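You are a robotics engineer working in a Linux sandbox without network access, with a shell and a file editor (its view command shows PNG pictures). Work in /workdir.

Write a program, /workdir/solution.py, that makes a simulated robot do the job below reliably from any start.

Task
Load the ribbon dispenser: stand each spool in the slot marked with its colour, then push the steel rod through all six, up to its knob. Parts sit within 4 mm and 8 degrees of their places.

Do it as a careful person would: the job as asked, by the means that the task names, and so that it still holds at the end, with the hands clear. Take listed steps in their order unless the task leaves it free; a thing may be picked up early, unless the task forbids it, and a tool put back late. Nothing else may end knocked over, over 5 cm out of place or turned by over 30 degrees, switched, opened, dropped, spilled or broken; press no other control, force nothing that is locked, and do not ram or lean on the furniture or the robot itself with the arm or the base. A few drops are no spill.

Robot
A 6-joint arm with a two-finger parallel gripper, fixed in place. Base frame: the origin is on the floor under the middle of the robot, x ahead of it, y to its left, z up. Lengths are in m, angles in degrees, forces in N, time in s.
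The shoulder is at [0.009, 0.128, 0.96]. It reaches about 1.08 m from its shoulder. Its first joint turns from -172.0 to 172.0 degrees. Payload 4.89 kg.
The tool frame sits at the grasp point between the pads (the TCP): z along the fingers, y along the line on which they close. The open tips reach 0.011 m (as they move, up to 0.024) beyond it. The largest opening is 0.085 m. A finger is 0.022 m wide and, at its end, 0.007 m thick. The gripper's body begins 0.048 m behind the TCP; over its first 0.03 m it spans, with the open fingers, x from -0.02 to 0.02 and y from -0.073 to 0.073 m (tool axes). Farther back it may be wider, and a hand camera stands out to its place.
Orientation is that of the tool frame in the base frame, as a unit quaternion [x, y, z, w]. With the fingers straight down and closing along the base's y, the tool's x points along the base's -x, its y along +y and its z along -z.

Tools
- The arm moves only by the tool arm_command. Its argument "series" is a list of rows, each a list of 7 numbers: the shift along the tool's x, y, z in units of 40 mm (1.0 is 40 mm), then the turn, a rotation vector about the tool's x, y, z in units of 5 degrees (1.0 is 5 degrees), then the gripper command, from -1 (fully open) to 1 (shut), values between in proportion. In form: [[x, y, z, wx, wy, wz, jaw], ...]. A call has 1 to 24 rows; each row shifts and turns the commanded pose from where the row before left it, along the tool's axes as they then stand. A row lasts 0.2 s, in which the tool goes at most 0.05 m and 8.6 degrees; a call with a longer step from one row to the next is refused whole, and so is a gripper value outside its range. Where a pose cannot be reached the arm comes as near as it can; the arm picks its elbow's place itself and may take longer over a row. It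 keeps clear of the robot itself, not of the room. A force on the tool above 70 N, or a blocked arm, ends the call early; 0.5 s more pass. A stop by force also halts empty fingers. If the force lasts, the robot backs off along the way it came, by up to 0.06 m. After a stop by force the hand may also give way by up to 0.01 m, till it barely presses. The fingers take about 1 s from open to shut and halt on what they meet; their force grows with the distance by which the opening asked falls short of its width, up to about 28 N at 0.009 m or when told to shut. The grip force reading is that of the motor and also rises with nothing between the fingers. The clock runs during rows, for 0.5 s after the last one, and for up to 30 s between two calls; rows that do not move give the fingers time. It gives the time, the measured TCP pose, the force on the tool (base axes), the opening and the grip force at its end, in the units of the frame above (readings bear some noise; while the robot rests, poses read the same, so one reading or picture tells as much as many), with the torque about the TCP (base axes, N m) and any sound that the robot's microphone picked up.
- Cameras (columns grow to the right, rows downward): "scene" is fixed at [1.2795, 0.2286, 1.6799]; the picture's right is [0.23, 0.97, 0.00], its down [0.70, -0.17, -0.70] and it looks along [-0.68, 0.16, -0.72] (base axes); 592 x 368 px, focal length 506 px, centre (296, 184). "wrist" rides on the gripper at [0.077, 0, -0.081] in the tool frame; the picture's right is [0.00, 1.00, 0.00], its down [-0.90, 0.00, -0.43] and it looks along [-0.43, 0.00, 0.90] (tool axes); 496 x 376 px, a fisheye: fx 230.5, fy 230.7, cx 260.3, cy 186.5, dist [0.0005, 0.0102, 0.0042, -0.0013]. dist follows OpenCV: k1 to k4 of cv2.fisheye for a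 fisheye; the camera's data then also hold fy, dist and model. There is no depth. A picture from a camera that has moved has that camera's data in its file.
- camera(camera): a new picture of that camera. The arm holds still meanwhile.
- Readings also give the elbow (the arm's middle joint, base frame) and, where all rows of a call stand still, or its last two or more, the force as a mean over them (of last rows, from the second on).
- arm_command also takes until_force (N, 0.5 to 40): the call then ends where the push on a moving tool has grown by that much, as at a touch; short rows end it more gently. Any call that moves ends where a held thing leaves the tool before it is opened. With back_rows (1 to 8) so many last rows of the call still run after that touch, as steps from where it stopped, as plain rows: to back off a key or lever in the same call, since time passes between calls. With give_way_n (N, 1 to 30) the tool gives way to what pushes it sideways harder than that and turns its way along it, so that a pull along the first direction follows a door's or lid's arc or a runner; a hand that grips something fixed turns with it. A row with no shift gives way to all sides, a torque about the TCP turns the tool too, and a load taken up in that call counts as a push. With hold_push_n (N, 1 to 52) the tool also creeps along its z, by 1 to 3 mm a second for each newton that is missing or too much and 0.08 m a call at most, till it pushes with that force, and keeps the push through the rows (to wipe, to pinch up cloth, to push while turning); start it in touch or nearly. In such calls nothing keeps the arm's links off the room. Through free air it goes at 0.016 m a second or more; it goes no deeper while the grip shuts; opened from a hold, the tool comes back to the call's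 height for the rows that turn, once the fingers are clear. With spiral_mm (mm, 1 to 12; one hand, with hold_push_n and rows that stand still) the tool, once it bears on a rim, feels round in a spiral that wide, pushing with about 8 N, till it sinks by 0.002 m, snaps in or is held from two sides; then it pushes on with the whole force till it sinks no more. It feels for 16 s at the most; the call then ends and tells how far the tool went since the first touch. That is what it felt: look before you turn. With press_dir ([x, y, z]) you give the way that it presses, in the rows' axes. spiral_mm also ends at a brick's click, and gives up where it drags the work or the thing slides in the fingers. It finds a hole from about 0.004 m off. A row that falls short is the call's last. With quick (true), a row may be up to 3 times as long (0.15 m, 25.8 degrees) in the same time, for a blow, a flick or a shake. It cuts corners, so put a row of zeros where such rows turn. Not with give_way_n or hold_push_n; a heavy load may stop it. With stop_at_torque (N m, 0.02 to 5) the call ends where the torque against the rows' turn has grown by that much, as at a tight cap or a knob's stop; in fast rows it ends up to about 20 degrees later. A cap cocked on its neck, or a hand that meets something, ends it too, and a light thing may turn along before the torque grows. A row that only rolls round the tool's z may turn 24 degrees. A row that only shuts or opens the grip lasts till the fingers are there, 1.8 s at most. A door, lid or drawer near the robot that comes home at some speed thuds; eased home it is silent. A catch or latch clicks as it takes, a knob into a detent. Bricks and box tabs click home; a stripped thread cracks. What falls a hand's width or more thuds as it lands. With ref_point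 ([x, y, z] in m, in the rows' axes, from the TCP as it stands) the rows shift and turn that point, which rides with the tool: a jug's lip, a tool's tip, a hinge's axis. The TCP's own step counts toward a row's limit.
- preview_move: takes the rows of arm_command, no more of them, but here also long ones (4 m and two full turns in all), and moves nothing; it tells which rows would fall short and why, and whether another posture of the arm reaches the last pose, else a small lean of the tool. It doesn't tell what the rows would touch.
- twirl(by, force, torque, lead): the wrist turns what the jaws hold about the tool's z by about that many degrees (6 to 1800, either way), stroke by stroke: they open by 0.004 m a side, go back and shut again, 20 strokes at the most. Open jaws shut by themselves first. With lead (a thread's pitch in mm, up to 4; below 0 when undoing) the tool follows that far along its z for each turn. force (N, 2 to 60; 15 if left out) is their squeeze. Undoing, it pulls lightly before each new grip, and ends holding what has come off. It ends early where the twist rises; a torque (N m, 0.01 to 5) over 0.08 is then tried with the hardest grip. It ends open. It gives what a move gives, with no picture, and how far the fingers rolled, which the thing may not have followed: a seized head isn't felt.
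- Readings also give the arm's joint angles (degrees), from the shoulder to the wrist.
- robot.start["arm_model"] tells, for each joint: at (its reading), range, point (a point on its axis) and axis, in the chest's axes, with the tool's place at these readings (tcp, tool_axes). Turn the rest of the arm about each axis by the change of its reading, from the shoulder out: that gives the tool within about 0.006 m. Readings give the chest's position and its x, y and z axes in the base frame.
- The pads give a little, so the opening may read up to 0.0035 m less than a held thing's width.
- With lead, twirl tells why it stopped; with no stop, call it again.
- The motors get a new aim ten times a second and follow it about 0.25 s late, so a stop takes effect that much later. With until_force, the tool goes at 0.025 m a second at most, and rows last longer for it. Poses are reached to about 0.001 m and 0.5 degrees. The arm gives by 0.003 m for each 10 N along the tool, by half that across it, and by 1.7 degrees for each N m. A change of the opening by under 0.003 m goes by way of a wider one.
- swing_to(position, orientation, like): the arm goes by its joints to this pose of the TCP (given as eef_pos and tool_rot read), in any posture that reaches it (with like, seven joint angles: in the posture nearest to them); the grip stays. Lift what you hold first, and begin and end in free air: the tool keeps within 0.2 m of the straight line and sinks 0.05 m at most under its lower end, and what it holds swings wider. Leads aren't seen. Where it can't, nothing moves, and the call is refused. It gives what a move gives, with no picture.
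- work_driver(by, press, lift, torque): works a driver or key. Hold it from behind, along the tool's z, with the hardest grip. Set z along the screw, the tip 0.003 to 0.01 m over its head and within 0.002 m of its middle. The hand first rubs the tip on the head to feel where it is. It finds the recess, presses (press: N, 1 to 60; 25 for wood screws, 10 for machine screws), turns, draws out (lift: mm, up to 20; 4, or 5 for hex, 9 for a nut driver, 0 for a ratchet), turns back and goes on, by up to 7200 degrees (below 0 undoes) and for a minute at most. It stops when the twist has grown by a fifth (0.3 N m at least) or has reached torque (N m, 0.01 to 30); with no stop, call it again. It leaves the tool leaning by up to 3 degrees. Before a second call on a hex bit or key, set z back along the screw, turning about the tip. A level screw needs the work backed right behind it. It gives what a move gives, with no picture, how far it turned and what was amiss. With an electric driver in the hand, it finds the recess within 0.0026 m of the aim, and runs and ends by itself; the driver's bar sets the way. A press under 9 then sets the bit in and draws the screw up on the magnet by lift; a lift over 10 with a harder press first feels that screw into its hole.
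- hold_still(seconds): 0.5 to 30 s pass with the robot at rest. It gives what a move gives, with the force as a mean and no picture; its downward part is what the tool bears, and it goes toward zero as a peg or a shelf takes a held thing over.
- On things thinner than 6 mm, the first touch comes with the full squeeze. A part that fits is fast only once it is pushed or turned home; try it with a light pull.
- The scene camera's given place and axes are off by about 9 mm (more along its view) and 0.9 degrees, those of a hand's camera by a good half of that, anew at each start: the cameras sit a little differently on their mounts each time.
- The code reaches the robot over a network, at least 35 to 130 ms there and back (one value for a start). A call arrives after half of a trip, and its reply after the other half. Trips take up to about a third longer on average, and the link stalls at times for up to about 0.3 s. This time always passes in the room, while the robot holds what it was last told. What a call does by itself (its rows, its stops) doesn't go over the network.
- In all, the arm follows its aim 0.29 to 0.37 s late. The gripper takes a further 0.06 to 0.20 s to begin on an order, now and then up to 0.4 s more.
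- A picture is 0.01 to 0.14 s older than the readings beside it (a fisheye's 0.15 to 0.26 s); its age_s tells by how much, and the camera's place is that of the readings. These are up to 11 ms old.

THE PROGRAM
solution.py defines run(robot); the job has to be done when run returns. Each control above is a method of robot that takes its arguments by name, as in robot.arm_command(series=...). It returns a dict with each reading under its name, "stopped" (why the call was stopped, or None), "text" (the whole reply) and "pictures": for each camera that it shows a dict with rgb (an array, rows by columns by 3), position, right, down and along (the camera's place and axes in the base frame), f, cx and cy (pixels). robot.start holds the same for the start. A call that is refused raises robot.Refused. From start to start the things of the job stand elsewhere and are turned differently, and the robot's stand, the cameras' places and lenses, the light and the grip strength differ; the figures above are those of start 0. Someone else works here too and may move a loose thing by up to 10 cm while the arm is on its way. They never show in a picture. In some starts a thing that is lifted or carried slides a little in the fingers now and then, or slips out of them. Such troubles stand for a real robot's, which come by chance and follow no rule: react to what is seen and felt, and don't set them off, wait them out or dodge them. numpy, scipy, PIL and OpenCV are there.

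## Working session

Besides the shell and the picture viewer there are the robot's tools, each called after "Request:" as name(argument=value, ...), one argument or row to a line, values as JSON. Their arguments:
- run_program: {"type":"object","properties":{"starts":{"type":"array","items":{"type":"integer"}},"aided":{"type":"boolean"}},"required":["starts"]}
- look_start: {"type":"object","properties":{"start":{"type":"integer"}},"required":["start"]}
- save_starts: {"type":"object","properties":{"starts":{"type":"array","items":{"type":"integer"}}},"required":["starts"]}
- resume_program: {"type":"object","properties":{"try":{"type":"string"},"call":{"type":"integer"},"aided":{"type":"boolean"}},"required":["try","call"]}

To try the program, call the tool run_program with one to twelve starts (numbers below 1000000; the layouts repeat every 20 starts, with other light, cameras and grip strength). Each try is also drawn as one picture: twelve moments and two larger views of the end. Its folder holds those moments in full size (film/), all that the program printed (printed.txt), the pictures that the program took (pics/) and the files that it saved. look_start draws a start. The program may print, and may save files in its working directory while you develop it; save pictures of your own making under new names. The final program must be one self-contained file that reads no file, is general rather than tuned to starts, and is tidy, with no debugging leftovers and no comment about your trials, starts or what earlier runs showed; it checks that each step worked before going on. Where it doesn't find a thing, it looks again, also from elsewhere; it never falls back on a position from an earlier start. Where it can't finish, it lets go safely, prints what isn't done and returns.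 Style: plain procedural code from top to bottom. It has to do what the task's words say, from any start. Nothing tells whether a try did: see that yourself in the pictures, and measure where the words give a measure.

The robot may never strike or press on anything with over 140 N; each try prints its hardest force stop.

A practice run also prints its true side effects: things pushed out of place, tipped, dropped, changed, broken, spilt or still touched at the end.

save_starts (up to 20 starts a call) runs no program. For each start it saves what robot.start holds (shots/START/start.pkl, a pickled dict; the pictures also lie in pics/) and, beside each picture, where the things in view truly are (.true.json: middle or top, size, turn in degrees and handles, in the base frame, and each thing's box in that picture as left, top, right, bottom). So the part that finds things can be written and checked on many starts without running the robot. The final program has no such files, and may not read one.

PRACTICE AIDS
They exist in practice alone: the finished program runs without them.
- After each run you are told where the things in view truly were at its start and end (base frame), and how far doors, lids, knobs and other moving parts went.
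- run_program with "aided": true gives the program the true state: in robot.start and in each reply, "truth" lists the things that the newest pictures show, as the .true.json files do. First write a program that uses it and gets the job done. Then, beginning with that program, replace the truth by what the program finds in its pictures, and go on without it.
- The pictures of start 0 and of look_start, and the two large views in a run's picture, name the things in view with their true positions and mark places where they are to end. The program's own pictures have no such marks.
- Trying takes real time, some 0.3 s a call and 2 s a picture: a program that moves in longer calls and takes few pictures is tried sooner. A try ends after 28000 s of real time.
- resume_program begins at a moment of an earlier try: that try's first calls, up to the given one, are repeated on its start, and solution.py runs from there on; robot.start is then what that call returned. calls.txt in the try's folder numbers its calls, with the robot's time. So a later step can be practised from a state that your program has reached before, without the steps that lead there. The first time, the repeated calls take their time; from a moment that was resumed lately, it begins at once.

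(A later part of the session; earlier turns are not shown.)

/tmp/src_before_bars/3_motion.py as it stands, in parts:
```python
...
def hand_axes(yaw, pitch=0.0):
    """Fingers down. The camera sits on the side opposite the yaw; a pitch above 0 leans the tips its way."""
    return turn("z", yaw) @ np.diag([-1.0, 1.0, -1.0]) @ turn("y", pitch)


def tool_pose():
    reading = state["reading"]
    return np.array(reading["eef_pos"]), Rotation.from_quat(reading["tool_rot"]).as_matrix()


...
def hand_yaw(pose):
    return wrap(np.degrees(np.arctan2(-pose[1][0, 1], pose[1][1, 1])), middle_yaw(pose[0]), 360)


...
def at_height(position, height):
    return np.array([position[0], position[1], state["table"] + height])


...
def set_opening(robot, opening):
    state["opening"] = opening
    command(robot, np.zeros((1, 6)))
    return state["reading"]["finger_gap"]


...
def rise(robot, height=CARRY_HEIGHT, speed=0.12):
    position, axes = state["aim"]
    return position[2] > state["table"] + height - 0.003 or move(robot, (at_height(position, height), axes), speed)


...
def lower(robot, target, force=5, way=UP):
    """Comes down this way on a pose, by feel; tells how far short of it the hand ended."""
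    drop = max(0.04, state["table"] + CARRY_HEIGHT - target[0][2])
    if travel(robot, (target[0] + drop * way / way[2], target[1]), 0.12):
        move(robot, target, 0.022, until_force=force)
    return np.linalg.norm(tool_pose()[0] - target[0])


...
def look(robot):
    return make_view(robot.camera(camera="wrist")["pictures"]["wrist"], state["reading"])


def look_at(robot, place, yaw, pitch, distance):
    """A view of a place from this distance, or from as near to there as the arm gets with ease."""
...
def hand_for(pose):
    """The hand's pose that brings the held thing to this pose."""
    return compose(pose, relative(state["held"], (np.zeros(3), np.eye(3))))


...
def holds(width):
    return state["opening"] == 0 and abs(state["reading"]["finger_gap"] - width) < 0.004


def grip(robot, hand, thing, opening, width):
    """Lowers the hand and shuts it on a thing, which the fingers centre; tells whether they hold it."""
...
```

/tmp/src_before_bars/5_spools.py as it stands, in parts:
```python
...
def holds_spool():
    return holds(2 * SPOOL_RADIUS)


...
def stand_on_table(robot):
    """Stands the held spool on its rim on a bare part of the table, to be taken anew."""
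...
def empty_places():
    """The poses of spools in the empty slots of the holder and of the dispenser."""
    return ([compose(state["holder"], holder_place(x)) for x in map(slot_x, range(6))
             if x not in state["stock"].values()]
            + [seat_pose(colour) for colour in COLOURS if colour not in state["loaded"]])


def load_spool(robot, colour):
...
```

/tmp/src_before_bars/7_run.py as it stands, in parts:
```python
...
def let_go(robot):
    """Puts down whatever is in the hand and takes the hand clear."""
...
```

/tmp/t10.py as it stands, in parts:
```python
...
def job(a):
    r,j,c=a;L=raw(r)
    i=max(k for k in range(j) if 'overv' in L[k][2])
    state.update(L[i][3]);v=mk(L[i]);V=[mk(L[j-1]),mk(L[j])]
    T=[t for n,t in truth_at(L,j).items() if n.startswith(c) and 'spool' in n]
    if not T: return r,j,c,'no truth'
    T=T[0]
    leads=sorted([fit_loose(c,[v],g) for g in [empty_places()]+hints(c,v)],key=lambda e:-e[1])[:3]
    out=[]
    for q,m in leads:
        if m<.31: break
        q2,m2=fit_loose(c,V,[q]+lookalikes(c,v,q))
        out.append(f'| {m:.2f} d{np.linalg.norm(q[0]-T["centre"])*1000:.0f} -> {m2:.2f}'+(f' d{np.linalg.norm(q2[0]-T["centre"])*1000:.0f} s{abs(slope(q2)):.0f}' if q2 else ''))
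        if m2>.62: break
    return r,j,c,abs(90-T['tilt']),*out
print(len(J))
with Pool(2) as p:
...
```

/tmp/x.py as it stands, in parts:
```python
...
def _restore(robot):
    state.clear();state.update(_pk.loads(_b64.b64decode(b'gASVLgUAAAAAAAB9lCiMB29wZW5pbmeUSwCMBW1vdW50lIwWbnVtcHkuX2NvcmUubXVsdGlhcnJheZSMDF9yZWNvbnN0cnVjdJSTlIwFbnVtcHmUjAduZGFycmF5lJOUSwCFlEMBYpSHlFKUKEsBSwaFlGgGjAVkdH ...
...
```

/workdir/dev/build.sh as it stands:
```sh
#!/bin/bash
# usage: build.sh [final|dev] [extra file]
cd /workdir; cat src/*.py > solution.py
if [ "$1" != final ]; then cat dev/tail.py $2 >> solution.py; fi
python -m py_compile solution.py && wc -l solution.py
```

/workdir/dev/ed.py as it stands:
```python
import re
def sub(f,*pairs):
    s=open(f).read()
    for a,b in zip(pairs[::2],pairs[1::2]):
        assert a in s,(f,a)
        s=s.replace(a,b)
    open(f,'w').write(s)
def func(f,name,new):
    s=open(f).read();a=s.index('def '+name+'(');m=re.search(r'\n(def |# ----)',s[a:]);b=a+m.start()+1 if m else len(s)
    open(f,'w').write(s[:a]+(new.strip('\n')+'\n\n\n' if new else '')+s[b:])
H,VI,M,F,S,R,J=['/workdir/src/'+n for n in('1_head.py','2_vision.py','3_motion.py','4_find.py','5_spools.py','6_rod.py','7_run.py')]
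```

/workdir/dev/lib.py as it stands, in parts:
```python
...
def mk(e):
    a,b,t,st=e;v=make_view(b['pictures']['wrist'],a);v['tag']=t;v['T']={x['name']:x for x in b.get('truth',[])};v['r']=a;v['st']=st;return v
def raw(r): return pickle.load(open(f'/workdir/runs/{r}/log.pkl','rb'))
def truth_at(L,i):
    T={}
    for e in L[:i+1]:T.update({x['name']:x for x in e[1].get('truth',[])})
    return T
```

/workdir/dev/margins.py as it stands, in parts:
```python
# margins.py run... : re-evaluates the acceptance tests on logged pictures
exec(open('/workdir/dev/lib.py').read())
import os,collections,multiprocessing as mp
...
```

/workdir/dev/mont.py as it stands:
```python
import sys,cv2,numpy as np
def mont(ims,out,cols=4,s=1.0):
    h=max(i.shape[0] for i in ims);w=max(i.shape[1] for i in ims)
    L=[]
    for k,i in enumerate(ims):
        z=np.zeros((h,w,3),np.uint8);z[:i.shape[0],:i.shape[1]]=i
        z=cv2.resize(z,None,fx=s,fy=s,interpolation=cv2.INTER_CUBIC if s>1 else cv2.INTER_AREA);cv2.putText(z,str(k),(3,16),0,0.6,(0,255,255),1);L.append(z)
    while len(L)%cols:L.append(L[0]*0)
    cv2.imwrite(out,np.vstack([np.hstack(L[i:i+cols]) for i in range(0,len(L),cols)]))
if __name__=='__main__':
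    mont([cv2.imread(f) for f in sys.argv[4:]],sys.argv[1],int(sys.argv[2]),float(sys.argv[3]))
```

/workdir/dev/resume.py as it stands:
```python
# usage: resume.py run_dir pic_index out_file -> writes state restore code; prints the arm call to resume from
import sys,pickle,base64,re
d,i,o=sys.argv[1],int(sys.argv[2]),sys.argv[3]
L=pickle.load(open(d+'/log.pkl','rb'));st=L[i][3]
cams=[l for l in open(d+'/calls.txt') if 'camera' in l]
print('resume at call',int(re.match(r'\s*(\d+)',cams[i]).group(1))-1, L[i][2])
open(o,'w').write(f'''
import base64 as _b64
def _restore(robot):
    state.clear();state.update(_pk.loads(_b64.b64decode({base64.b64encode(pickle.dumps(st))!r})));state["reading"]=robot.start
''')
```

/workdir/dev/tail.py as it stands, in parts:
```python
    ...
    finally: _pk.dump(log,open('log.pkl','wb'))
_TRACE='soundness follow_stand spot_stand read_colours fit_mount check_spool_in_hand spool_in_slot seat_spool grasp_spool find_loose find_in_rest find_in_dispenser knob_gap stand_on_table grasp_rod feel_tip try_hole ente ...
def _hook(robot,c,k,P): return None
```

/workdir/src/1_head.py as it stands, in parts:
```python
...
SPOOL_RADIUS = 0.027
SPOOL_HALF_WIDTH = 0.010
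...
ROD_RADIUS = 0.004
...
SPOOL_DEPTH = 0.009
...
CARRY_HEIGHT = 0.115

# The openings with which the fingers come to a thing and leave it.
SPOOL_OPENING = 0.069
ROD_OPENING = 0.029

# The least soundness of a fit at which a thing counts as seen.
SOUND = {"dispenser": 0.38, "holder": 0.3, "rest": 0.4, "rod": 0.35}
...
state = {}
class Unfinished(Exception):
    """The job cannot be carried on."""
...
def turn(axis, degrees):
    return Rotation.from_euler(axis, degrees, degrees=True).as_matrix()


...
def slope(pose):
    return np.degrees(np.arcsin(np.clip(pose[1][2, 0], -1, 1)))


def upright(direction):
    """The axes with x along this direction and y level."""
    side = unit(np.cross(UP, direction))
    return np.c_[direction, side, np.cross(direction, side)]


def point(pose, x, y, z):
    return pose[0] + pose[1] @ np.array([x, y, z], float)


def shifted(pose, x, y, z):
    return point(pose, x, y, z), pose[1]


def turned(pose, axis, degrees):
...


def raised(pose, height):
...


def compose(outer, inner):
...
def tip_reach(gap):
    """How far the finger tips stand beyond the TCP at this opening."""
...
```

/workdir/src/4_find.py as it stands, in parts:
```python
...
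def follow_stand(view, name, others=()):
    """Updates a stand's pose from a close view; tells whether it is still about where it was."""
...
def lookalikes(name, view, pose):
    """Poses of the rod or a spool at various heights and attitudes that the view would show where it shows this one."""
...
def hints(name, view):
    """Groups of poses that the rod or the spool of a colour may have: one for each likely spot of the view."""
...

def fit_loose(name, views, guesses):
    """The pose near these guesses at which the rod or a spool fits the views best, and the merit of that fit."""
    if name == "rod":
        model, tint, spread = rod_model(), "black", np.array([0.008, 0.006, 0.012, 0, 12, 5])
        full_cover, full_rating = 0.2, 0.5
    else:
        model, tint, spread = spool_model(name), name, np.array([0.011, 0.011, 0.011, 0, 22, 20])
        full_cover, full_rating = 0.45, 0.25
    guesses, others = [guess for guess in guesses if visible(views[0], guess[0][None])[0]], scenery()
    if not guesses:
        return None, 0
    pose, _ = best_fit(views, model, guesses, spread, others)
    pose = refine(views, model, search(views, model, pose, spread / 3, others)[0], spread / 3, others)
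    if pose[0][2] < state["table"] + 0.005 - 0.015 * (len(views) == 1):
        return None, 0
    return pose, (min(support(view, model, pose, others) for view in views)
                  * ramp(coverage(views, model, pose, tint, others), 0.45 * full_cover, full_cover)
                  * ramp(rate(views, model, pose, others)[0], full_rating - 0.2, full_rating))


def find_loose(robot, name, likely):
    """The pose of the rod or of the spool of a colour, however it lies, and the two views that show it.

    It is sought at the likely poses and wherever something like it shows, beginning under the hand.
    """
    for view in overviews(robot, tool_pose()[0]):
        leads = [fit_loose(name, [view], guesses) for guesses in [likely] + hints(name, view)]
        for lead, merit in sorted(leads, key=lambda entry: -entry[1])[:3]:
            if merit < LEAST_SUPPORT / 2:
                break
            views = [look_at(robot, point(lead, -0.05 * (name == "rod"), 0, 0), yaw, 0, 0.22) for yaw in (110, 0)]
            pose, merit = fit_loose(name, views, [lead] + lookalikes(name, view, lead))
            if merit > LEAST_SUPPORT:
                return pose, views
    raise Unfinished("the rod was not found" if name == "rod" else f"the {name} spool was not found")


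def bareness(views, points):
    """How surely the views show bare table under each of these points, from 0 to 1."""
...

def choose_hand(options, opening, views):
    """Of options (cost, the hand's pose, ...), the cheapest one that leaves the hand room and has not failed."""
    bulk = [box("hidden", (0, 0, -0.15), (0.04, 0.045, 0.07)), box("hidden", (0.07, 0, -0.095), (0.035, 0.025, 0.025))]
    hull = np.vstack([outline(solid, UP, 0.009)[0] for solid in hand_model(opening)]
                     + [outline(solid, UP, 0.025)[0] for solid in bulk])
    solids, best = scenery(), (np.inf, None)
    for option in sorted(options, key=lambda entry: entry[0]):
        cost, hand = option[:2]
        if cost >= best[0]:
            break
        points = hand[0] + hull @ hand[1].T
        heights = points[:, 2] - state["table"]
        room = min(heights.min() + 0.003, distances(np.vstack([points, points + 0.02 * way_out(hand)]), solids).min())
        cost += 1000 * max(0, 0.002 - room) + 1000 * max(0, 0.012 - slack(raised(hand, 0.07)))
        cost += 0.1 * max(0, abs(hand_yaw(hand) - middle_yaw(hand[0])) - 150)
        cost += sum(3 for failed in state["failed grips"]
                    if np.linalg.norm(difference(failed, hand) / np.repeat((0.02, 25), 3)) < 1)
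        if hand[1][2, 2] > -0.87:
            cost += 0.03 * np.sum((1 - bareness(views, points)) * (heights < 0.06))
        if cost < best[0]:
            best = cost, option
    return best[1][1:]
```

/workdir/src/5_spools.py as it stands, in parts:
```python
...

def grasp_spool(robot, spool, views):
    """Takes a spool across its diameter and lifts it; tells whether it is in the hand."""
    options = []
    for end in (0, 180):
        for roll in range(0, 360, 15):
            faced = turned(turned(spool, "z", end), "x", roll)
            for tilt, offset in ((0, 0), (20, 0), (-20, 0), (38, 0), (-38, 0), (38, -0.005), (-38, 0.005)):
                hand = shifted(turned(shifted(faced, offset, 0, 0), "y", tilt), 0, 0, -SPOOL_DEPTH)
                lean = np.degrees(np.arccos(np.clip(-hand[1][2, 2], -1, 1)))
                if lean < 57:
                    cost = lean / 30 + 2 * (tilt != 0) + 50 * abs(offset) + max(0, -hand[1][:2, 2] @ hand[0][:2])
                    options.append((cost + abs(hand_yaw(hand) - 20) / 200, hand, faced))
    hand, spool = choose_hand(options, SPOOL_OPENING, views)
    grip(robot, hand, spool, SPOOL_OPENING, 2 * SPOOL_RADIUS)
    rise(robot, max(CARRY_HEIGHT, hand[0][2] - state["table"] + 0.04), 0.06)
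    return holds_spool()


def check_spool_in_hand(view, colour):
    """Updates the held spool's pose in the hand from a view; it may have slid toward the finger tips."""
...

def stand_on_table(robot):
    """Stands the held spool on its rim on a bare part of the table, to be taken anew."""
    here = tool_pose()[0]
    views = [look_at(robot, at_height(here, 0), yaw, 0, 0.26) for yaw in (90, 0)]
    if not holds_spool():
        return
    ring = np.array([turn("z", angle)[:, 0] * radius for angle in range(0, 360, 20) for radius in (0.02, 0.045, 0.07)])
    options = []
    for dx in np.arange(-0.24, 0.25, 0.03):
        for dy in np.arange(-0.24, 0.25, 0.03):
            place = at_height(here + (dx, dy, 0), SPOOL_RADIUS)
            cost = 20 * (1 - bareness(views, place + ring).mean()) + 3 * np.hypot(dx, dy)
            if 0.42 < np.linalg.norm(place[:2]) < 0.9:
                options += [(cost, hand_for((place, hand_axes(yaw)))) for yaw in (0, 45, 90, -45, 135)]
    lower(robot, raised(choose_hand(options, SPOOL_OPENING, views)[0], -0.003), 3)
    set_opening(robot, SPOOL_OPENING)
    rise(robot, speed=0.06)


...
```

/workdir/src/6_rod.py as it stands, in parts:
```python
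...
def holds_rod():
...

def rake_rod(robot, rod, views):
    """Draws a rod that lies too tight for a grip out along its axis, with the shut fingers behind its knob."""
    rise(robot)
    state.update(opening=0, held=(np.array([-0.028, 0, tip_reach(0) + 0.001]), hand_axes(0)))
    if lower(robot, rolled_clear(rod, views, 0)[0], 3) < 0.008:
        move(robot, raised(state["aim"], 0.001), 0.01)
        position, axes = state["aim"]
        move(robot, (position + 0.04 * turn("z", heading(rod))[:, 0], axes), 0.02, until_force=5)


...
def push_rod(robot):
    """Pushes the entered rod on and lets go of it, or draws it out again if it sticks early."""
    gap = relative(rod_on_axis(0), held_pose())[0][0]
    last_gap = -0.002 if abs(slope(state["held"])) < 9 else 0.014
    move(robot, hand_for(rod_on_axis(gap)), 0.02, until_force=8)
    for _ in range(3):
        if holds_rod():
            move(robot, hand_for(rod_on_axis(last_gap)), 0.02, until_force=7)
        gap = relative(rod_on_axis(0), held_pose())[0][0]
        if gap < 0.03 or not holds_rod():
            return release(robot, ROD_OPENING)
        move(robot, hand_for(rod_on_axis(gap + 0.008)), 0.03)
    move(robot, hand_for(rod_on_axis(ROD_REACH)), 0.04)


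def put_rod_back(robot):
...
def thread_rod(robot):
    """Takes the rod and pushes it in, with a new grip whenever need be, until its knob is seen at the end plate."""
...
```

View /tmp/m.png

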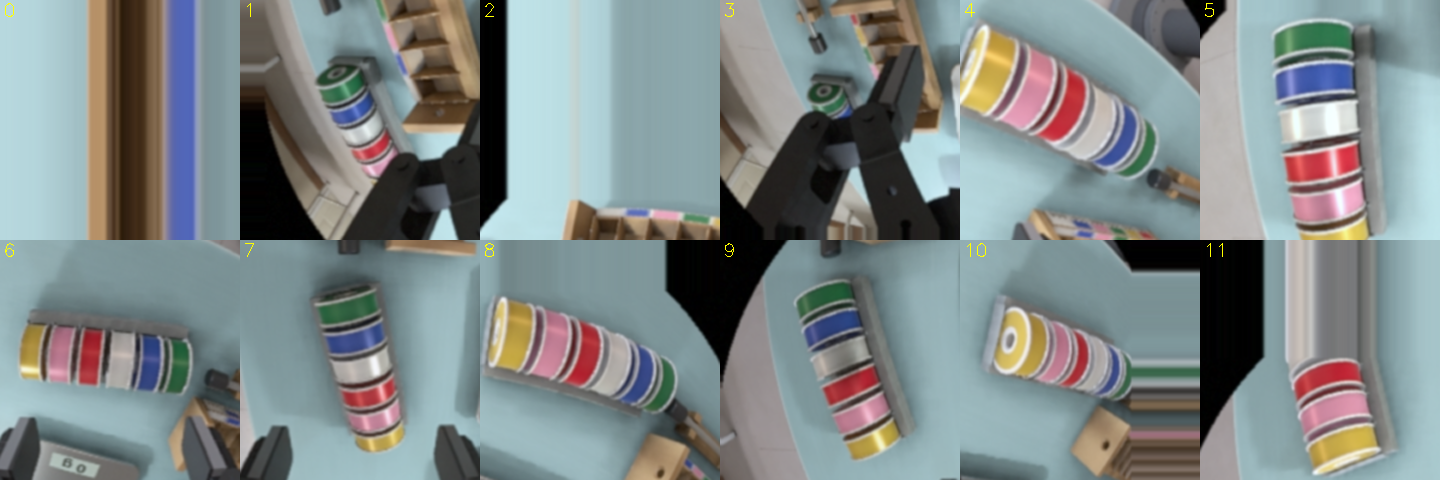

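```bash
cd /workdir && cat > /tmp/e5.py <<'E'
exec(open('/workdir/dev/ed.py').read())
sub(F,'def fit_loose(name, views, guesses):','def fit_loose(name, views, guesses, latitude=1.0):',
'"black", np.array([0.008, 0.006, 0.012, 0, 12, 5])','"black", latitude * np.array([0.008, 0.006, 0.012, 0, 12, 5])',
'name, np.array([0.011, 0.011, 0.011, 0, 22, 20])','name, latitude * np.array([0.011, 0.011, 0.011, 0, 22, 20])',
'''        leads = [fit_loose(name, [view], guesses) for guesses in [likely] + hints(name, view)]
''','''        leads = [fit_loose(name, [view], [pose], 0.2) for pose in likely]
        leads += [fit_loose(name, [view], guesses) for guesses in hints(name, view)]
''',
'''            pose, merit = fit_loose(name, views, [lead] + lookalikes(name, view, lead))
''','''            fits = fit_loose(name, views, [lead], 0.2), fit_loose(name, views, [lead] + lookalikes(name, view, lead))
            pose, merit = max(fits, key=lambda entry: entry[1])
''')
E
python /tmp/e5.py
python - <<'E'
s=open('/tmp/t10.py').read()
s=s.replace("[fit_loose(c,[v],g) for g in [empty_places()]+hints(c,v)]","[fit_loose(c,[v],[g],.2) for g in empty_places()]+[fit_loose(c,[v],g) for g in hints(c,v)]")
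s=s.replace("fit_loose(c,V,[q]+lookalikes(c,v,q))","max(fit_loose(c,V,[q],.2),fit_loose(c,V,[q]+lookalikes(c,v,q)),key=lambda e:e[1])")
s=s.replace("print(len(J))","J=[j for j in J if not(j[0]=='019_start27' and j[1]>14)]")
open('/tmp/t10.py','w').write(s)
E
OMP_NUM_THREADS=1 python /tmp/t10.py > /tmp/t10.out 2>&1; cat /tmp/t10.out
```

```text
017_start23 11 white 0 | 0.82 d1 -> 0.81 d1 s1
017_start23 26 white 0 | 0.83 d3 -> 0.00 | 0.63 d316 -> 0.18 d344 s7 | 0.53 d16 -> 0.00
017_start23 39 white 0 | 0.69 d370 -> 0.00 | 0.60 d331 -> 0.07 d325 s66 | 0.53 d305 -> 0.00
017_start23 42 white 0 | 0.72 d2 -> 0.00 | 0.58 d320 -> 0.33 d313 s3 | 0.50 d167 -> 0.00
017_start23 47 white 0 | 0.78 d4 -> 0.79 d1 s0
017_start23 50 white 0 | 0.84 d1 -> 0.78 d1 s0
017_start23 55 white 0 | 0.86 d355 -> 0.00 | 0.81 d2 -> 0.73 d1 s1
017_start23 80 white 90 | 0.57 d14 -> 0.92 d1 s89
017_start27 19 white 0 | 0.74 d2 -> 0.80 d1 s0
017_start27 31 white 0 | 0.72 d2 -> 0.82 d1 s1
017_start27 34 white 0 | 0.75 d1 -> 0.82 d1 s0
017_start27 51 white 0 | 0.79 d10 -> 0.76 d7 s11
017_start32 15 red 0 | 0.80 d2 -> 0.79 d1 s0
017_start32 18 red 0 | 0.83 d1 -> 0.79 d1 s0
017_start32 36 blue 0 | 0.80 d8 -> 0.84 d0 s0
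017_start35 15 red 0 | 0.67 d1 -> 0.76 d1 s0
017_start35 24 green 0 | 0.79 d5 -> 0.78 d0 s0
017_start35 30 pink 0 | 0.85 d5 -> 0.75 d1 s0
017_start38 27 blue 0 | 0.81 d9 -> 0.84 d1 s0
018_start23 12 white 0 | 0.80 d1 -> 0.81 d0 s0
018_start23 16 red 90 | 0.89 d3 -> 0.88 d0 s90
018_start23 21 red 0 | 0.65 d2 -> 0.83 d1 s0
018_start29 12 white 0 | 0.84 d3 -> 0.81 d0 s0
018_start29 27 red 72 | 0.86 d24 -> 0.93 d0 s72
018_start29 32 red 0 | 0.72 d6 -> 0.75 d1 s0
018_start29 35 red 56 | 0.88 d3 -> 0.92 d1 s56
018_start29 40 red 0 | 0.76 d3 -> 0.90 d0 s0
018_start33 13 white 0 | 0.68 d6 -> 0.77 d0 s1
018_start36 12 white 0 | 0.78 d7 -> 0.91 d0 s0
018_start36 18 red 0 | 0.80 d0 -> 0.90 d1 s1
019_start27 13 white 90 | 0.94 d9 -> 0.91 d1 s90
019_start33 14 white 0 | 0.82 d247 -> 0.00 | 0.67 d6 -> 0.77 d1 s1
019_start40 12 white 73 | 0.95 d4 -> 0.84 d0 s74
019_start40 17 white 90 | 0.94 d3 -> 0.86 d1 s89
019_start40 22 white 0 | 0.73 d5 -> 0.68 d1 s1
019_start44 12 white 0 | 0.77 d16 -> 0.80 d1 s1
019_start44 15 white 90 | 0.94 d5 -> 0.95 d0 s90
019_start44 22 white 0 | 0.75 d6 -> 0.82 d1 s0
019_start48 13 white 0 | 0.80 d9 -> 0.76 d1 s0
019_start48 28 pink 90 | 0.92 d6 -> 0.90 d1 s90
019_start48 33 pink 0 | 0.72 d5 -> 0.87 d1 s0
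019_start48 36 pink 0 | 0.73 d2 -> 0.84 d0 s0
019_start51 13 white 90 | 0.91 d3 -> 0.90 d1 s89
```

```bash
cd /workdir && cat > /tmp/e6.py <<'E'
exec(open('/workdir/dev/ed.py').read())
func(S,'grasp_spool','''
def grasp_spool(robot, spool, views):
    """Takes a spool across its diameter and lifts it; tells whether it is in the hand."""
    options = []
    for end in (0, 180):
        for roll in range(0, 360, 15):
            faced = turned(turned(spool, "z", end), "x", roll)
            for tilt, offset, cost in SPOOL_GRIPS:
                for side in (-1, 1) if tilt else (1,):
                    hand = turned(shifted(faced, -side * offset, 0, 0), "y", side * tilt)
                    lean = np.degrees(np.arccos(np.clip(-hand[1][2, 2], -1, 1)))
                    effort = lean / 30 + max(0, -hand[1][:2, 2] @ hand[0][:2]) + abs(hand_yaw(hand) - 20) / 200
                    if lean < 57:
                        options.append((cost + effort, shifted(hand, 0, 0, -SPOOL_DEPTH), faced))
    hand, spool = choose_hand(options, SPOOL_OPENING, views)
    grip(robot, hand, spool, SPOOL_OPENING, 2 * SPOOL_RADIUS)
    rise(robot, max(CARRY_HEIGHT, hand[0][2] - state["table"] + 0.04), 0.06)
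    return holds_spool()
''')
sub(H,'''# The openings with which''','''# Grips on a spool: the hand's tilt toward its axis, the offset along the axis, and the cost of that grip.
SPOOL_GRIPS = ((0, 0, 0), (20, 0, 2), (38, 0, 2), (38, 0.005, 2.25), (90, 0.003, 5.5))

# The openings with which''')
func(S,'stand_on_table','''
def put_on_table(robot):
    """Puts the held spool on a bare part of the table, on its rim if the grip allows, to be taken anew."""
    here = tool_pose()[0]
    views = [look_at(robot, at_height(here, 0), yaw, 0, 0.26) for yaw in (90, 0)]
    if not holds_spool():
        return
    flat = abs(slope(state["held"])) > 65
    height, axes, room = (SPOOL_HALF_WIDTH, state["held"][1], 0.12) if flat else (SPOOL_RADIUS, np.eye(3), 0.07)
    ring = np.array([turn("z", angle)[:, 0] * room * part for angle in range(0, 360, 20) for part in (0.3, 0.65, 1)])
    options = []
    for dx in np.arange(-0.24, 0.25, 0.03):
        for dy in np.arange(-0.24, 0.25, 0.03):
            place = at_height(here + (dx, dy, 0), height)
            cost = 20 * (1 - bareness(views, place + ring).mean()) + 3 * np.hypot(dx, dy)
            if 0.42 < np.linalg.norm(place[:2]) < 0.9:
                options += [(cost, hand_for((place, hand_axes(yaw) @ axes))) for yaw in (0, 45, 90, -45, 135)]
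    lower(robot, raised(choose_hand(options, SPOOL_OPENING, views)[0], -0.003), 3)
    set_opening(robot, SPOOL_OPENING)
    rise(robot, speed=0.06)
''')
sub(S,'stand_on_table(robot)','put_on_table(robot)');sub(J,'stand_on_table','put_on_table');sub('/workdir/dev/tail.py','stand_on_table','put_on_table')
E
python /tmp/e6.py
cat > /tmp/t12.py <<'E'
exec(open('/workdir/dev/lib.py').read())
import inspect
src=open('/workdir/src/4_find.py').read();src=src[src.index('def choose_hand'):].replace('return best[1][1:]','return best').replace('def choose_hand','def ch');exec(src)
def choose_hand(options,o,views):
    top=[x for x in options if x[0]>5.4];rest=[x for x in options if x[0]<=5.4]
    for n,O in (('lean',rest),('top',top)):
        if O:
            b=ch(O,o,views);print('   ',n,round(b[0],2),'base',round(b[1][0],2),'z',round((b[1][1][0][2]-state['table'])*1000),'yaw',round(hand_yaw(b[1][1])),end='')
    print();raise Unfinished()
for r,j,c in (('017_start23',80,'white'),('018_start23',16,'red'),('018_start29',27,'red'),('018_start29',35,'red'),('019_start27',13,'white'),('019_start27',16,'white'),('019_start40',12,'white'),('019_start40',17,'white'),('019_start44',15,'white'),('019_start48',28,'pink'),('019_start51',13,'white')):
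    L=raw(r);state.update(L[j][3]);state.setdefault('failed grips',[]);V=[mk(L[j-1]),mk(L[j])]
    T=[t for n,t in truth_at(L,j).items() if n.startswith(c) and 'spool' in n][0]
    p,m=fit_loose(c,V,lookalikes(c,V[0],(np.array(T['centre']),np.eye(3))))
    print(r,j,round(m,2),round(slope(p)),end='')
    try: grasp_spool(None,p,V)
    except Unfinished: pass
E
OMP_NUM_THREADS=1 python /tmp/t12.py
```

```text
017_start23 80 0.92 -88    lean 11.08 base 4.48 z 16 yaw 180    top 5.59 base 5.59 z 22 yaw 15
018_start23 16 0.89 -90    lean 9.99 base 4.02 z 39 yaw 15    top 5.53 base 5.53 z 40 yaw 15
018_start29 27 0.93 -72    lean 6.01 base 4.22 z 29 yaw 53    top 6.18 base 6.18 z 29 yaw 38
018_start29 35 0.91 -56    lean 2.89 base 2.89 z 31 yaw 73    top 7.64 base 7.27 z 33 yaw 86
019_start27 13 0.89 -90    lean 13.0 base 4.82 z 20 yaw 90    top 7.22 base 5.87 z 22 yaw 90
019_start27 16 0.89 -90    lean 12.94 base 4.81 z 20 yaw 90    top 7.12 base 5.86 z 22 yaw 90
019_start40 12 0.85 -74    lean 4.92 base 3.57 z 51 yaw -3    top 6.22 base 6.22 z 51 yaw -3
019_start40 17 0.84 -87    lean 5.3 base 4.55 z 20 yaw -80    top 5.84 base 5.84 z 22 yaw 70
019_start44 15 0.96 -90    lean 6.14 base 4.66 z 49 yaw 158    top 5.53 base 5.53 z 50 yaw 23
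019_start48 28 0.89 -90    lean 6.38 base 4.41 z 39 yaw -30    top 5.54 base 5.54 z 41 yaw 15
019_start51 13 0.91 -89    lean 6.04 base 4.78 z 49 yaw 180    top 5.54 base 5.54 z 50 yaw 15
```

```bash
cd /workdir && sed -i 's/(90, 0.003, 5.5))/(90, 0.003, 7))/' src/1_head.py && python dev/resume.py runs/019_start27 11 /tmp/x.py && cat >> /tmp/x.py <<'E'
def _run(robot):
    _restore(robot);state.setdefault('failed grips',[]);load_spool(robot,'white');let_go(robot)
E
dev/build.sh dev /tmp/x.py; python dev/resume.py runs/019_start33 36 /tmp/y.py;  python dev/resume.py runs/028_start231 36 /tmp/z.py
```

```text
resume at call 29 look<look_at<overviews
1400 solution.py
resume at call 127 look<look_at<overviews
resume at call 133 look<look_at<overviews
```

Request:
resume_program(
  try="019_start27",
  call=29,
  aided=true,
)

```text
start 27: the program ran to its end; ended at 289 s after 48 calls; force stops 0; side effects: none; picture: runs/031_start27/film.png
truly, at the start (base frame, m): ribbon dispenser middle [0.293, 0.598, 0.733], turned -1.0 degrees; red spool middle [0.508, 0.544, 0.736], turned -77.0 degrees; gold spool middle [0.559, 0.556, 0.736], turned -77.0 degrees; green spool middle [0.432, 0.527, 0.736], turned -77.0 degrees; pink spool middle [0.533, 0.55, 0.736], turned -77.0 degrees; blue spool middle [0.457, 0.532, 0.736], turned -77.0 degrees; white spool middle [0.483, 0.538, 0.736], turned -77.0 degrees; steel rod middle [0.288, 0.527, 0.725], turned -89.0 degrees
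truly, at the end (base frame, m): ribbon dispenser middle [0.293, 0.598, 0.733], turned -1.0 degrees; red spool middle [0.508, 0.544, 0.736], turned -77.0 degrees; gold spool middle [0.559, 0.556, 0.736], turned -77.0 degrees; green spool middle [0.432, 0.527, 0.736], turned -77.0 degrees; pink spool middle [0.533, 0.55, 0.736], turned -77.0 degrees; blue spool middle [0.457, 0.532, 0.736], turned -77.0 degrees; white spool middle [0.358, 0.597, 0.746], turned 89.0 degrees; steel rod middle [0.288, 0.527, 0.725], turned -89.0 degrees; rod rest middle [0.287, 0.526, 0.716], turned 1.0 degrees; tally counter count key middle [0.294, 0.742, 0.755], slid to -0.0 (shut 0.0, open 0.005); tally counter clear key middle [0.26, 0.742, 0.755], slid to -0.0 (shut 0.0, open 0.005); tally counter middle [0.28, 0.73, 0.728], turned 180.0 degrees; spool holder middle [0.496, 0.54, 0.714], turned 13.0 degrees; kitchen scale tare button middle [0.54, 0.694, 0.724], slid to -0.0 (shut 0.0, open 0.002); kitchen scale middle [0.485, 0.78, 0.714], turned 0.0 degrees; small dish middle [0.28, 0.86, 0.718], turned 180.0 degrees
truly, parts that move: tally counter count key slides from 0 (shut) to 5 (open) mm: -0 at the start, -0 to -0 on the way, -0 at the end; tally counter clear key slides from 0 (shut) to 5 (open) mm: -0 at the start, -0 to -0 on the way, -0 at the end; kitchen scale tare button slides from 0 (shut) to 2 (open) mm: -0 at the start, -0 to -0 on the way, -0 at the end
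```

```bash
cd /workdir && grep -E "find_loose\(|put_on_table\(|grasp_spool\(|seat_spool\(|STOP" runs/031_start27/out.txt | cut -c1-200; cat >> /tmp/y.py <<'E'
def _run(robot):
    global find_in_rest
    _restore(robot);state.setdefault('failed grips',[]);find_in_rest=lambda r:None;thread_rod(robot);let_go(robot)
E
tail -4 /tmp/y.py | tail -3 >> /tmp/z.py; dev/build.sh dev /tmp/y.py
```

```text
  find_loose(white) [load_spool<_run] -> (<[427.6 595.5 714.8] -128.6 -89.7>, ({}, {})) 34.4s 
t118.5 move<lower<grip n24 [428.2 595.5 771. ] err[ 0.6 -0.  44.2] F[-0.1, 0.1, 1.6] gap69.6 STOP stopped in row 14: the force on the tool changed by as much as was ask
  grasp_spool() [load_spool<_run] -> False 0.6s 
  find_loose(white) [load_spool<_run] -> (<[468.8 626.  715.1] -137.5 -89.3>, ({}, {})) 37.9s 
  grasp_spool() [load_spool<_run] -> True 0.5s 
t204.8 move<lower<put_on_table n22 [697.7 536.3 739.2] err[-0.7  0.5  2.9] F[0.14, -0.96, 2.31] gap53.0 STOP stopped in row 22: the force on the tool changed by as much as was ask
  put_on_table() [load_spool<_run] -> None 0.5s 
  find_loose(white) [load_spool<_run] -> (<[706.6 544.2 732.1] 44.4 -0.2>, ({}, {})) 37.6s 
  grasp_spool() [load_spool<_run] -> True 0.1s 
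  seat_spool() [load_spool<_run] -> True 0.0s 
1401 solution.py
```

Request:
resume_program(
  try="019_start33",
  call=127,
  aided=true,
)

```text
start 33: the program ran to its end; ended at 1122 s after 220 calls; force stops 0; side effects: none; picture: runs/032_start33/film.png
truly, at the start (base frame, m): ribbon dispenser middle [0.402, 0.482, 0.733], turned 28.0 degrees; red spool middle [0.69, 0.449, 0.736], turned -91.0 degrees; gold spool middle [0.742, 0.448, 0.736], turned -91.0 degrees; green spool middle [0.612, 0.45, 0.736], turned -91.0 degrees; pink spool middle [0.716, 0.448, 0.736], turned -91.0 degrees; blue spool middle [0.638, 0.449, 0.736], turned -91.0 degrees; white spool middle [0.664, 0.449, 0.736], turned -91.0 degrees; steel rod middle [0.384, 0.358, 0.725], turned -98.0 degrees; tally counter clear key middle [0.36, 0.642, 0.755], slid to -0.0 (shut 0.0, open 0.005); tally counter count key middle [0.394, 0.642, 0.755], slid to -0.0 (shut 0.0, open 0.005); tally counter middle [0.38, 0.63, 0.728], turned 180.0 degrees; small dish middle [0.38, 0.76, 0.718], turned 180.0 degrees; marker cap middle [0.37, 0.86, 0.714], turned 150.0 degrees
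truly, at the end (base frame, m): ribbon dispenser middle [0.402, 0.482, 0.733], turned 28.0 degrees; steel rod middle [0.583, 0.542, 0.712], turned -66.0 degrees; kitchen scale tare button middle [0.64, 0.594, 0.724], slid to -0.0 (shut 0.0, open 0.002); spool holder middle [0.677, 0.451, 0.714], turned -1.0 degrees; kitchen scale middle [0.585, 0.68, 0.714], turned 0.0 degrees; ribbon bow middle [0.777, 0.684, 0.713], turned 175.0 degrees; tied ribbon middle [0.779, 0.7, 0.713], its own corners [[0.771, 0.68, 0.716], [0.784, 0.693, 0.712], [0.823, 0.764, 0.709], [0.771, 0.68, 0.713]], 100% lying open; tied ribbon middle [0.869, 0.682, 0.714], its own corners [[0.877, 0.703, 0.716], [0.864, 0.69, 0.712], [0.833, 0.619, 0.709], [0.877, 0.703, 0.713]], 100% lying open; bow tray middle [0.87, 0.695, 0.722], turned -178.0 degrees; tally counter count key middle [0.394, 0.642, 0.755], slid to -0.0 (shut 0.0, open 0.005); tally counter middle [0.38, 0.63, 0.728], turned 180.0 degrees; toy axle middle [0.621, 0.855, 0.71], turned 180.0 degrees; toy car chassis middle [0.72, 0.855, 0.71], turned 180.0 degrees; toy car chassis middle [0.6, 0.855, 0.711], turned 180.0 degrees; toy axle middle [0.579, 0.855, 0.71], turned 180.0 degrees; tally counter clear key middle [0.36, 0.642, 0.755], slid to -0.0 (shut 0.0, open 0.005)
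truly, parts that move: tally counter clear key slides from 0 (shut) to 5 (open) mm: -0 at the start, -0 to -0 on the way, -0 at the end; tally counter count key slides from 0 (shut) to 5 (open) mm: -0 at the start, -0 to -0 on the way, -0 at the end; kitchen scale tare button slides from 0 (shut) to 2 (open) mm: -0 at the start, -0 to -0 on the way, -0 at the end
CRASH
```

```bash
cd /workdir && grep -vE "soundness|^PIC" runs/031_start27/out.txt | head -24 | cut -c1-190; echo; grep -vE "soundness|^PIC|look_at n|knob_gap" runs/032_start33/out.txt | cut -c1-200 | head -70; tail -22 runs/032_start33/out.txt | cut -c1-200
```

```text
t68.7 move<travel<look_at n7 [364.  561.3 979.9] err[-0.4  0.1 -0. ] F[-0.06, 0.02, 0.27] gap69.6 
     TRUE ribbon dispenser [0.293, 0.598, 0.733] -1.0 0 tool [-98.5  71.  229.3]
     TRUE red spool [0.508, 0.544, 0.736] -77.0 90 tool [ -45.5 -144.   240.2]
     TRUE gold spool [0.559, 0.556, 0.736] -77.0 90 tool [ -57.1 -195.   237.2]
     TRUE green spool [0.432, 0.527, 0.736] -77.0 90 tool [-29.1 -68.  244.6]
     TRUE pink spool [0.533, 0.55, 0.736] -77.0 90 tool [ -51.3 -169.   238.7]
     TRUE blue spool [0.457, 0.532, 0.736] -77.0 90 tool [-33.9 -93.  243.3]
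     TRUE white spool [0.427, 0.595, 0.715] -153.0 180 tool [-100.2  -63.   247.5]
     TRUE steel rod [0.288, 0.527, 0.725] -89.0 90 tool [-31.9  76.  255.2]
     TRUE rod rest [0.287, 0.526, 0.716] 1.0 0 tool [-33.3  77.  264.2]
     TRUE spool holder [0.496, 0.54, 0.714] 13.0 0 tool [ -47.3 -132.   262.5]
t96.7 move<travel<look_at n10 [435.6 580.2 826.1] err[-0.4 -0.6  0.4] F[0.06, -0.03, 0.1] gap69.6 
t101.5 move<travel<look_at n20 [412.4 596.7 825.8] err[ 0.2 -0.8  0.1] F[-0.14, -0.07, 0.11] gap69.6 
  find_loose(white) [load_spool<_run] -> (<[427.6 595.5 714.8] -128.6 -89.7>, ({}, {})) 34.4s 
  choose_hand() [grasp_spool<load_spool<_run] -> (<[427.6 595.5 726.8] -90.0 0.2>, <[427.6 595.5 714.8] -128.6 -89.7>) 0.6s 
t115.1 move<travel<lower n18 [427.7 595.4 820.9] err[-0.2 -0.1  1. ] F[-0.31, -0.22, -0.29] gap69.6 
t118.5 move<lower<grip n24 [428.2 595.5 771. ] err[ 0.6 -0.  44.2] F[-0.1, 0.1, 1.6] gap69.6 STOP stopped in row 14: the force on the tool changed by as much as was ask
t119.4 set_opening<release<grip n1 [428.2 595.5 771.1] err F[0.01, -0.16, 1.19] gap69.6 
t121.6 move<release<grip n8 [428.6 598.9 792. ] err[ 0.2 -0.6 -1. ] F[-0.25, -0.09, 0.33] gap69.6 
  grip() [grasp_spool<load_spool<_run] -> False 0.0s <[0.6 0.  8.7] 0.0 0.3>
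t123.9 move<rise<grasp_spool n8 [428.4 599.3 819.9] err[-0.1  0.1 -0. ] F[0.01, -0.07, -0.29] gap69.6 
  grasp_spool() [load_spool<_run] -> False 0.6s 
t126.5 move<travel<look_at n10 [426.5 582.9 979.3] err[-1.9 -0.4 -0.6] F[0.2, 0.02, 0.14] gap69.6 
     TRUE white spool [0.469, 0.626, 0.715] -153.0 180 tool [-110.   -41.6  244.3]

     TRUE ribbon dispenser [0.402, 0.482, 0.733] 28.0 0 tool [-20.9 139.3 251.3]
     TRUE red spool [0.346, 0.451, 0.746] 118.0 90 tool [ 12.4 195.3 246.8]
     TRUE gold spool [0.369, 0.464, 0.746] 118.0 90 tool [ -0.2 172.3 243.4]
     TRUE green spool [0.391, 0.477, 0.746] -62.0 90 tool [-12.8 150.3 240. ]
     TRUE pink spool [0.414, 0.487, 0.746] 119.0 90 tool [-22.4 127.3 237.4]
     TRUE blue spool [0.437, 0.501, 0.746] -62.0 90 tool [-35.9 104.3 233.8]
     TRUE white spool [0.459, 0.512, 0.746] -62.0 90 tool [-46.6  82.3 230.9]
     TRUE steel rod [0.485, 0.516, 0.766] -136.0 122 tool [-45.3  56.4 210.5]
     TRUE spool holder [0.677, 0.451, 0.714] -1.0 0 tool [   4.3 -135.8  276.8]
     TRUE rod rest [0.383, 0.358, 0.716] -8.0 0 tool [ 94.6 158.2 299.4]
  find_loose(rod) [thread_rod<_run] -> (<[548.4 556.  718.1] 32.6 -32.3>, ({}, {})) 13.5s 
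  choose_hand() [rolled_clear<grasp_rod<thread_rod] -> (<[556.  560.8 732.3] -147.4 32.3>, <[548.4 556.  718.1] 32.6 -32.3>) 0.0s 
t371.0 move<travel<lower n12 [556.6 560.1 820.8] err[ 0.6 -0.7  0.7] F[-0.02, -0.31, 0.12] gap29.8 
t375.3 move<lower<grip n22 [555.8 559.5 748.5] err[-0.2 -1.3 16.2] F[0.8, 0.7, 1.1] gap29.8 STOP stopped in row 18: the force on the tool changed by as much as was ask
t376.1 set_opening<release<grip n1 [555.8 559.5 748.5] err F[0.39, -0.06, 0.87] gap29.8 
t378.4 move<release<grip n8 [558.6 561.5 769.3] err[-0.1  0.2  0.9] F[0.09, 0.11, 0.02] gap29.8 
  grip() [grasp_rod<thread_rod<_run] -> False 0.0s <[ 0.   0.  16.8] 180.0 0.0>
  grasp_rod() [thread_rod<_run] -> False 0.1s 
t380.7 move<rise<thread_rod n8 [559.1 561.8 820.9] err[0.5 0.4 0.8] F[-0.13, 0.01, -0.27] gap29.8 
  find_loose(rod) [thread_rod<_run] -> (<[546.2 557.1 722.8] 33.7 -31.0>, ({}, {})) 14.3s 
  choose_hand() [rolled_clear<grasp_rod<thread_rod] -> (<[552.2 561.1 734.8] -146.3 31.0>, <[546.2 557.1 722.8] 33.7 -31.0>) 0.0s 
t408.8 move<travel<lower n12 [551.5 561.2 819.7] err[-0.7  0.1 -0.4] F[-0.25, -0.19, 0.18] gap29.7 
t413.2 move<lower<grip n22 [553.1 561.2 748.7] err[ 0.9  0.1 13.9] F[0.2, 0.1, 1.6] gap29.7 STOP stopped in row 19: the force on the tool changed by as much as was ask
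t414.1 set_opening<release<grip n1 [553.  561.3 748.7] err F[0.51, 0.13, 0.56] gap29.7 
t416.3 move<release<grip n8 [555.7 563.2 767.6] err[-0.2  0.  -1. ] F[-0.2, 0.03, 0.16] gap29.7 
  grip() [grasp_rod<thread_rod<_run] -> False 0.0s <[ 0.  0. 14.] 180.0 0.0>
  grasp_rod() [thread_rod<_run] -> False 0.1s 
t418.6 move<rise<thread_rod n8 [553.8 562.6 820.3] err[-2.  -0.6  0.2] F[0.0, -0.15, 0.2] gap29.7 
  find_loose(rod) [thread_rod<_run] -> (<[548.6 555.9 717.6] 32.6 -32.3>, ({}, {})) 14.6s 
  choose_hand() [rolled_clear<rake_rod<thread_rod] -> (<[539.9 550.3 753.7] -147.4 32.3>, <[548.6 555.9 717.6] 32.6 -32.3>) 0.0s 
t446.8 move<travel<lower n12 [540.3 549.7 820.2] err[ 0.4 -0.6  0.1] F[0.1, -0.07, -0.08] gap0.0 
t450.8 move<lower<rake_rod n18 [540.2 549.5 758.1] err[ 0.3 -0.8  4.4] F[0.1, -1.2, 0.0] gap0.0 STOP stopped in row 17: the force on the tool changed by as much as was ask
t452.9 move<rake_rod<thread_rod n7 [540.2 549.7 759. ] err[ 0.   0.2 -0.1] F[0.13, 0.28, -0.29] gap0.0 
t455.9 move<rake_rod<thread_rod n12 [574.  570.9 758.6] err[ 0.1 -0.2 -0.4] F[-0.1, -0.28, 0.35] gap0.0 
  rake_rod() [thread_rod<_run] -> None 0.1s 
t458.2 move<rise<thread_rod n8 [574.6 570.3 818.6] err[ 0.7 -0.7 -1.5] F[0.1, 0.06, 0.27] gap0.0 
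  find_loose(rod) [thread_rod<_run] -> (<[550.6 556.2 717.5] 31.7 -31.5>, ({}, {})) 12.7s 
  choose_hand() [rolled_clear<grasp_rod<thread_rod] -> (<[558.3 560.9 732.4] -148.3 31.5>, <[550.6 556.2 717.5] 31.7 -31.5>) 0.0s 
t484.4 move<travel<lower n11 [559.1 560.8 820.4] err[ 0.8 -0.1  0.3] F[-0.01, -0.03, -0.16] gap29.4 
t488.7 move<lower<grip n22 [558.6 561.4 748.6] err[ 0.3  0.5 16.2] F[0.2, 1.3, 0.6] gap29.4 STOP stopped in row 19: the force on the tool changed by as much as was ask
t489.6 set_opening<release<grip n1 [558.5 561.5 748.7] err F[0.32, -0.24, 0.64] gap29.3 
t491.9 move<release<grip n8 [562.2 562.9 767.9] err[ 0.7 -0.3 -0.6] F[-0.17, -0.21, -0.01] gap29.6 
  grip() [grasp_rod<thread_rod<_run] -> False 0.0s <[ 0.   0.  17.4] 180.0 0.0>
  grasp_rod() [thread_rod<_run] -> False 0.1s 
t494.1 move<rise<thread_rod n8 [560.9 563.4 819.9] err[-0.9  0.3 -0.2] F[-0.2, 0.02, -0.03] gap29.6 
  find_loose(rod) [thread_rod<_run] -> (<[550.6 556.1 718.1] 31.7 -31.5>, ({}, {})) 15.3s 
  choose_hand() [rolled_clear<rake_rod<thread_rod] -> (<[541.4 550.4 754. ] -148.3 31.5>, <[550.6 556.1 718.1] 31.7 -31.5>) 0.0s 
t523.2 move<travel<lower n11 [541.5 550.4 820.2] err[ 0.1 -0.   0.1] F[-0.19, -0.13, 0.22] gap0.1 
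t527.3 move<lower<rake_rod n18 [542.4 550.3 757.3] err[ 1.  -0.1  3.3] F[1.2, 0.3, 0.1] gap0.1 STOP stopped in row 17: the force on the tool changed by as much as was ask
t529.4 move<rake_rod<thread_rod n7 [542.5 550.6 758.3] err[0.1 0.3 0. ] F[0.03, 0.31, 0.09] gap0.1 
t532.4 move<rake_rod<thread_rod n12 [576.5 570.7 758.3] err[ 0.  -0.8  0. ] F[-0.3, -0.09, 0.02] gap0.1 
  rake_rod() [thread_rod<_run] -> None 0.1s 
t534.7 move<rise<thread_rod n8 [576.7 570.9 820.5] err[ 0.2 -0.3  0.4] F[-0.02, -0.3, -0.03] gap0.1 
     TRUE steel rod [0.489, 0.517, 0.764] -128.0 121 tool [-18.2  87.7 218.6]
  find_loose(rod) [thread_rod<_run] -> (<[554.5 555.9 718.1] 30.9 -30.5>, ({}, {})) 14.5s 
  choose_hand() [rolled_clear<grasp_rod<thread_rod] -> (<[565.  552.5 730.5] -149.1 30.5>, <[554.5 555.9 718.1] 30.9 -30.5>) 0.0s 
t562.8 move<travel<lower n11 [575.6 511.6 819.8] err[-0.2  0.5 -0.3] F[-0.33, -0.04, 0.13] gap29.0 
t568.0 move<lower<grip n24 [564.5 550.1 739.1] err[-0.5 -2.4  8.6] F[0.2, 0.8, -0.8] gap29.5 STOP stopped in row 23: the force on the tool changed by as much as was ask
t568.9 set_opening<release<grip n1 [564.8 549.  738.9] err F[-0.08, 0.12, 0.84] gap29.5 
t571.1 move<release<grip n8 [570.2 542.2 754.9] err[ 0.3 -0.5 -2. ] F[0.21, 0.16, 0.15] gap29.5 
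  grip() [grasp_rod<thread_rod<_run] -> False 0.0s <[ 0.   0.  16.6] 180.0 0.0>
  grasp_rod() [thread_rod<_run] -> False 0.1s 
t573.4 move<rise<thread_rod n8 [569.7 542.8 820.5] err[-0.3  0.4  0.4] F[-0.09, -0.03, 0.13] gap29.1 
  find_loose(rod) [thread_rod<_run] -> (<[554.  556.2 717.6] 31.2 -30.7>, ({}, {})) 14.4s 
  choose_hand() [rolled_clear<rake_rod<thread_rod] -> (<[544.3 550.3 753.4] -148.8 30.7>, <[554.  556.2 717.6] 31.2 -30.7>) 0.0s 
t601.8 move<travel<lower n11 [545.  549.9 820.5] err[ 0.7 -0.4  0.4] F[0.05, 0.12, -0.24] gap0.0 
t605.8 move<lower<rake_rod n18 [543.3 549.7 758.2] err[-1.  -0.6  4.8] F[0.0, 0.0, 0.1] gap0.0 STOP stopped in row 17: the force on the tool changed by as much as was ask
t607.9 move<rake_rod<thread_rod n7 [544.  548.7 759.1] err[ 0.7 -1.  -0.1] F[0.09, -0.32, 0.05] gap0.0 
t610.9 move<rake_rod<thread_rod n12 [577.  569.9 759.1] err[-0.9 -0.  -0. ] F[0.2, -0.24, 0.23] gap0.0 
  rake_rod() [thread_rod<_run] -> None 0.1s 
  find_loose(rod) [thread_rod<_run] -> (<[669.1 563.7 715.5] 13.8 2.3>, ({}, {})) 15.1s 
  knob_gap() [thread_rod<_run] -> None 0.0s 
  knob_gap() [grasp_rod<thread_rod<_run] -> None 0.0s 
  choose_hand() [rolled_clear<grasp_rod<thread_rod] -> (<[668.5 563.6 730.5] -166.2 -2.3>, <[669.1 563.7 715.5] 13.8 2.3>) 0.0s 
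t1112.2 move<travel<lower n8 [668.7 563.4 819.9] err[ 0.2 -0.2 -0.2] F[-0.12, -0.18, -0.04] gap28.9 
t1116.6 move<lower<grip n23 [668.9 563.8 746.8] err[ 0.4  0.2 16.3] F[1.1, -0.1, 0.4] gap28.9 STOP stopped in row 20: the force on the tool changed by as much as was ask
t1117.5 set_opening<release<grip n1 [668.9 563.9 746.8] err F[0.02, -0.73, 0.59] gap28.6 
t1119.8 move<release<grip n8 [673.2 564.3 769.6] err[ 0.4 -0.4  0.6] F[0.1, -0.11, 0.04] gap28.9 
  grip() [grasp_rod<thread_rod<_run] -> False 0.0s <[ 0.  0. 15.] 180.0 0.0>
  grasp_rod() [thread_rod<_run] -> False 0.1s 
t1122.0 move<rise<thread_rod n8 [671.  564.6 820.7] err[-2.   0.1  0.6] F[0.0, -0.25, -0.2] gap28.9 
Traceback (most recent call last):
  File "solution.py", line 1390, in run
    try: _run(R())
         ~~~~^^^^^
  File "solution.py", line 1401, in _run
    _restore(robot);state.setdefault('failed grips',[]);find_in_rest=lambda r:None;thread_rod(robot);let_go(robot)
                                                                                   ~~~~~~~~~~^^^^^^^
  File "solution.py", line 1287, in thread_rod
    raise Unfinished("the rod could not be pushed home")
<run_path>.Unfinished: the rod could not be pushed home
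```

```bash
cd /workdir && cat > /tmp/e7.py <<'E'
exec(open('/workdir/dev/ed.py').read())
sub(R,'''def rake_rod(robot, rod, views):
    """Draws a rod that lies too tight for a grip''','''def grasp_shaft(robot, rod, views):
    """Takes a rod whose knob lies too tight by the freest part of its shaft; tells whether it is in the hand."""
    rod, options = (rod[0], upright(rod[1][:, 0])), []
    for x in np.linspace(-0.12, -0.06, 5):
        overhang = min(0.007, point(rod, x, 0, 0)[2] - state["table"] - 0.001)
        beside = np.array([point(rod, x + dx, dy, 0) for dx in (-0.01, 0.01) for dy in (-0.018, 0.018)])
        hand = compose(rod, (np.array([x, 0, tip_reach(2 * ROD_RADIUS) - overhang]), hand_axes(0)))
        options.append((2 * (1 - bareness(views, beside).mean()), hand))
    return grip(robot, choose_hand(options, SHAFT_OPENING, views)[0], rod, SHAFT_OPENING, 2 * ROD_RADIUS)


def rake_rod(robot, rod, views):
    """Draws a rod that lies too tight for any grip''',
'''    if holds_rod():
        view = look(robot)
        follow_stand(view, "rest"''','''    if holds_rod() or holds(2 * ROD_RADIUS):
        view = look(robot)
        follow_stand(view, "rest"''',
'''            rake_rod(robot, rod, views)
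            misses = 1
''','''            if grasp_shaft(robot, rod, views):
                put_rod_back(robot)
            else:
                rake_rod(robot, rod, views)
            misses = 1
''')
sub(H,'ROD_OPENING = 0.029\n','ROD_OPENING = 0.029\nSHAFT_OPENING = 0.016\n')
sub('/workdir/dev/tail.py',' rake_rod ',' rake_rod grasp_shaft ')
E
python /tmp/e7.py; dev/build.sh dev /tmp/y.py
```

```text
1416 solution.py
```

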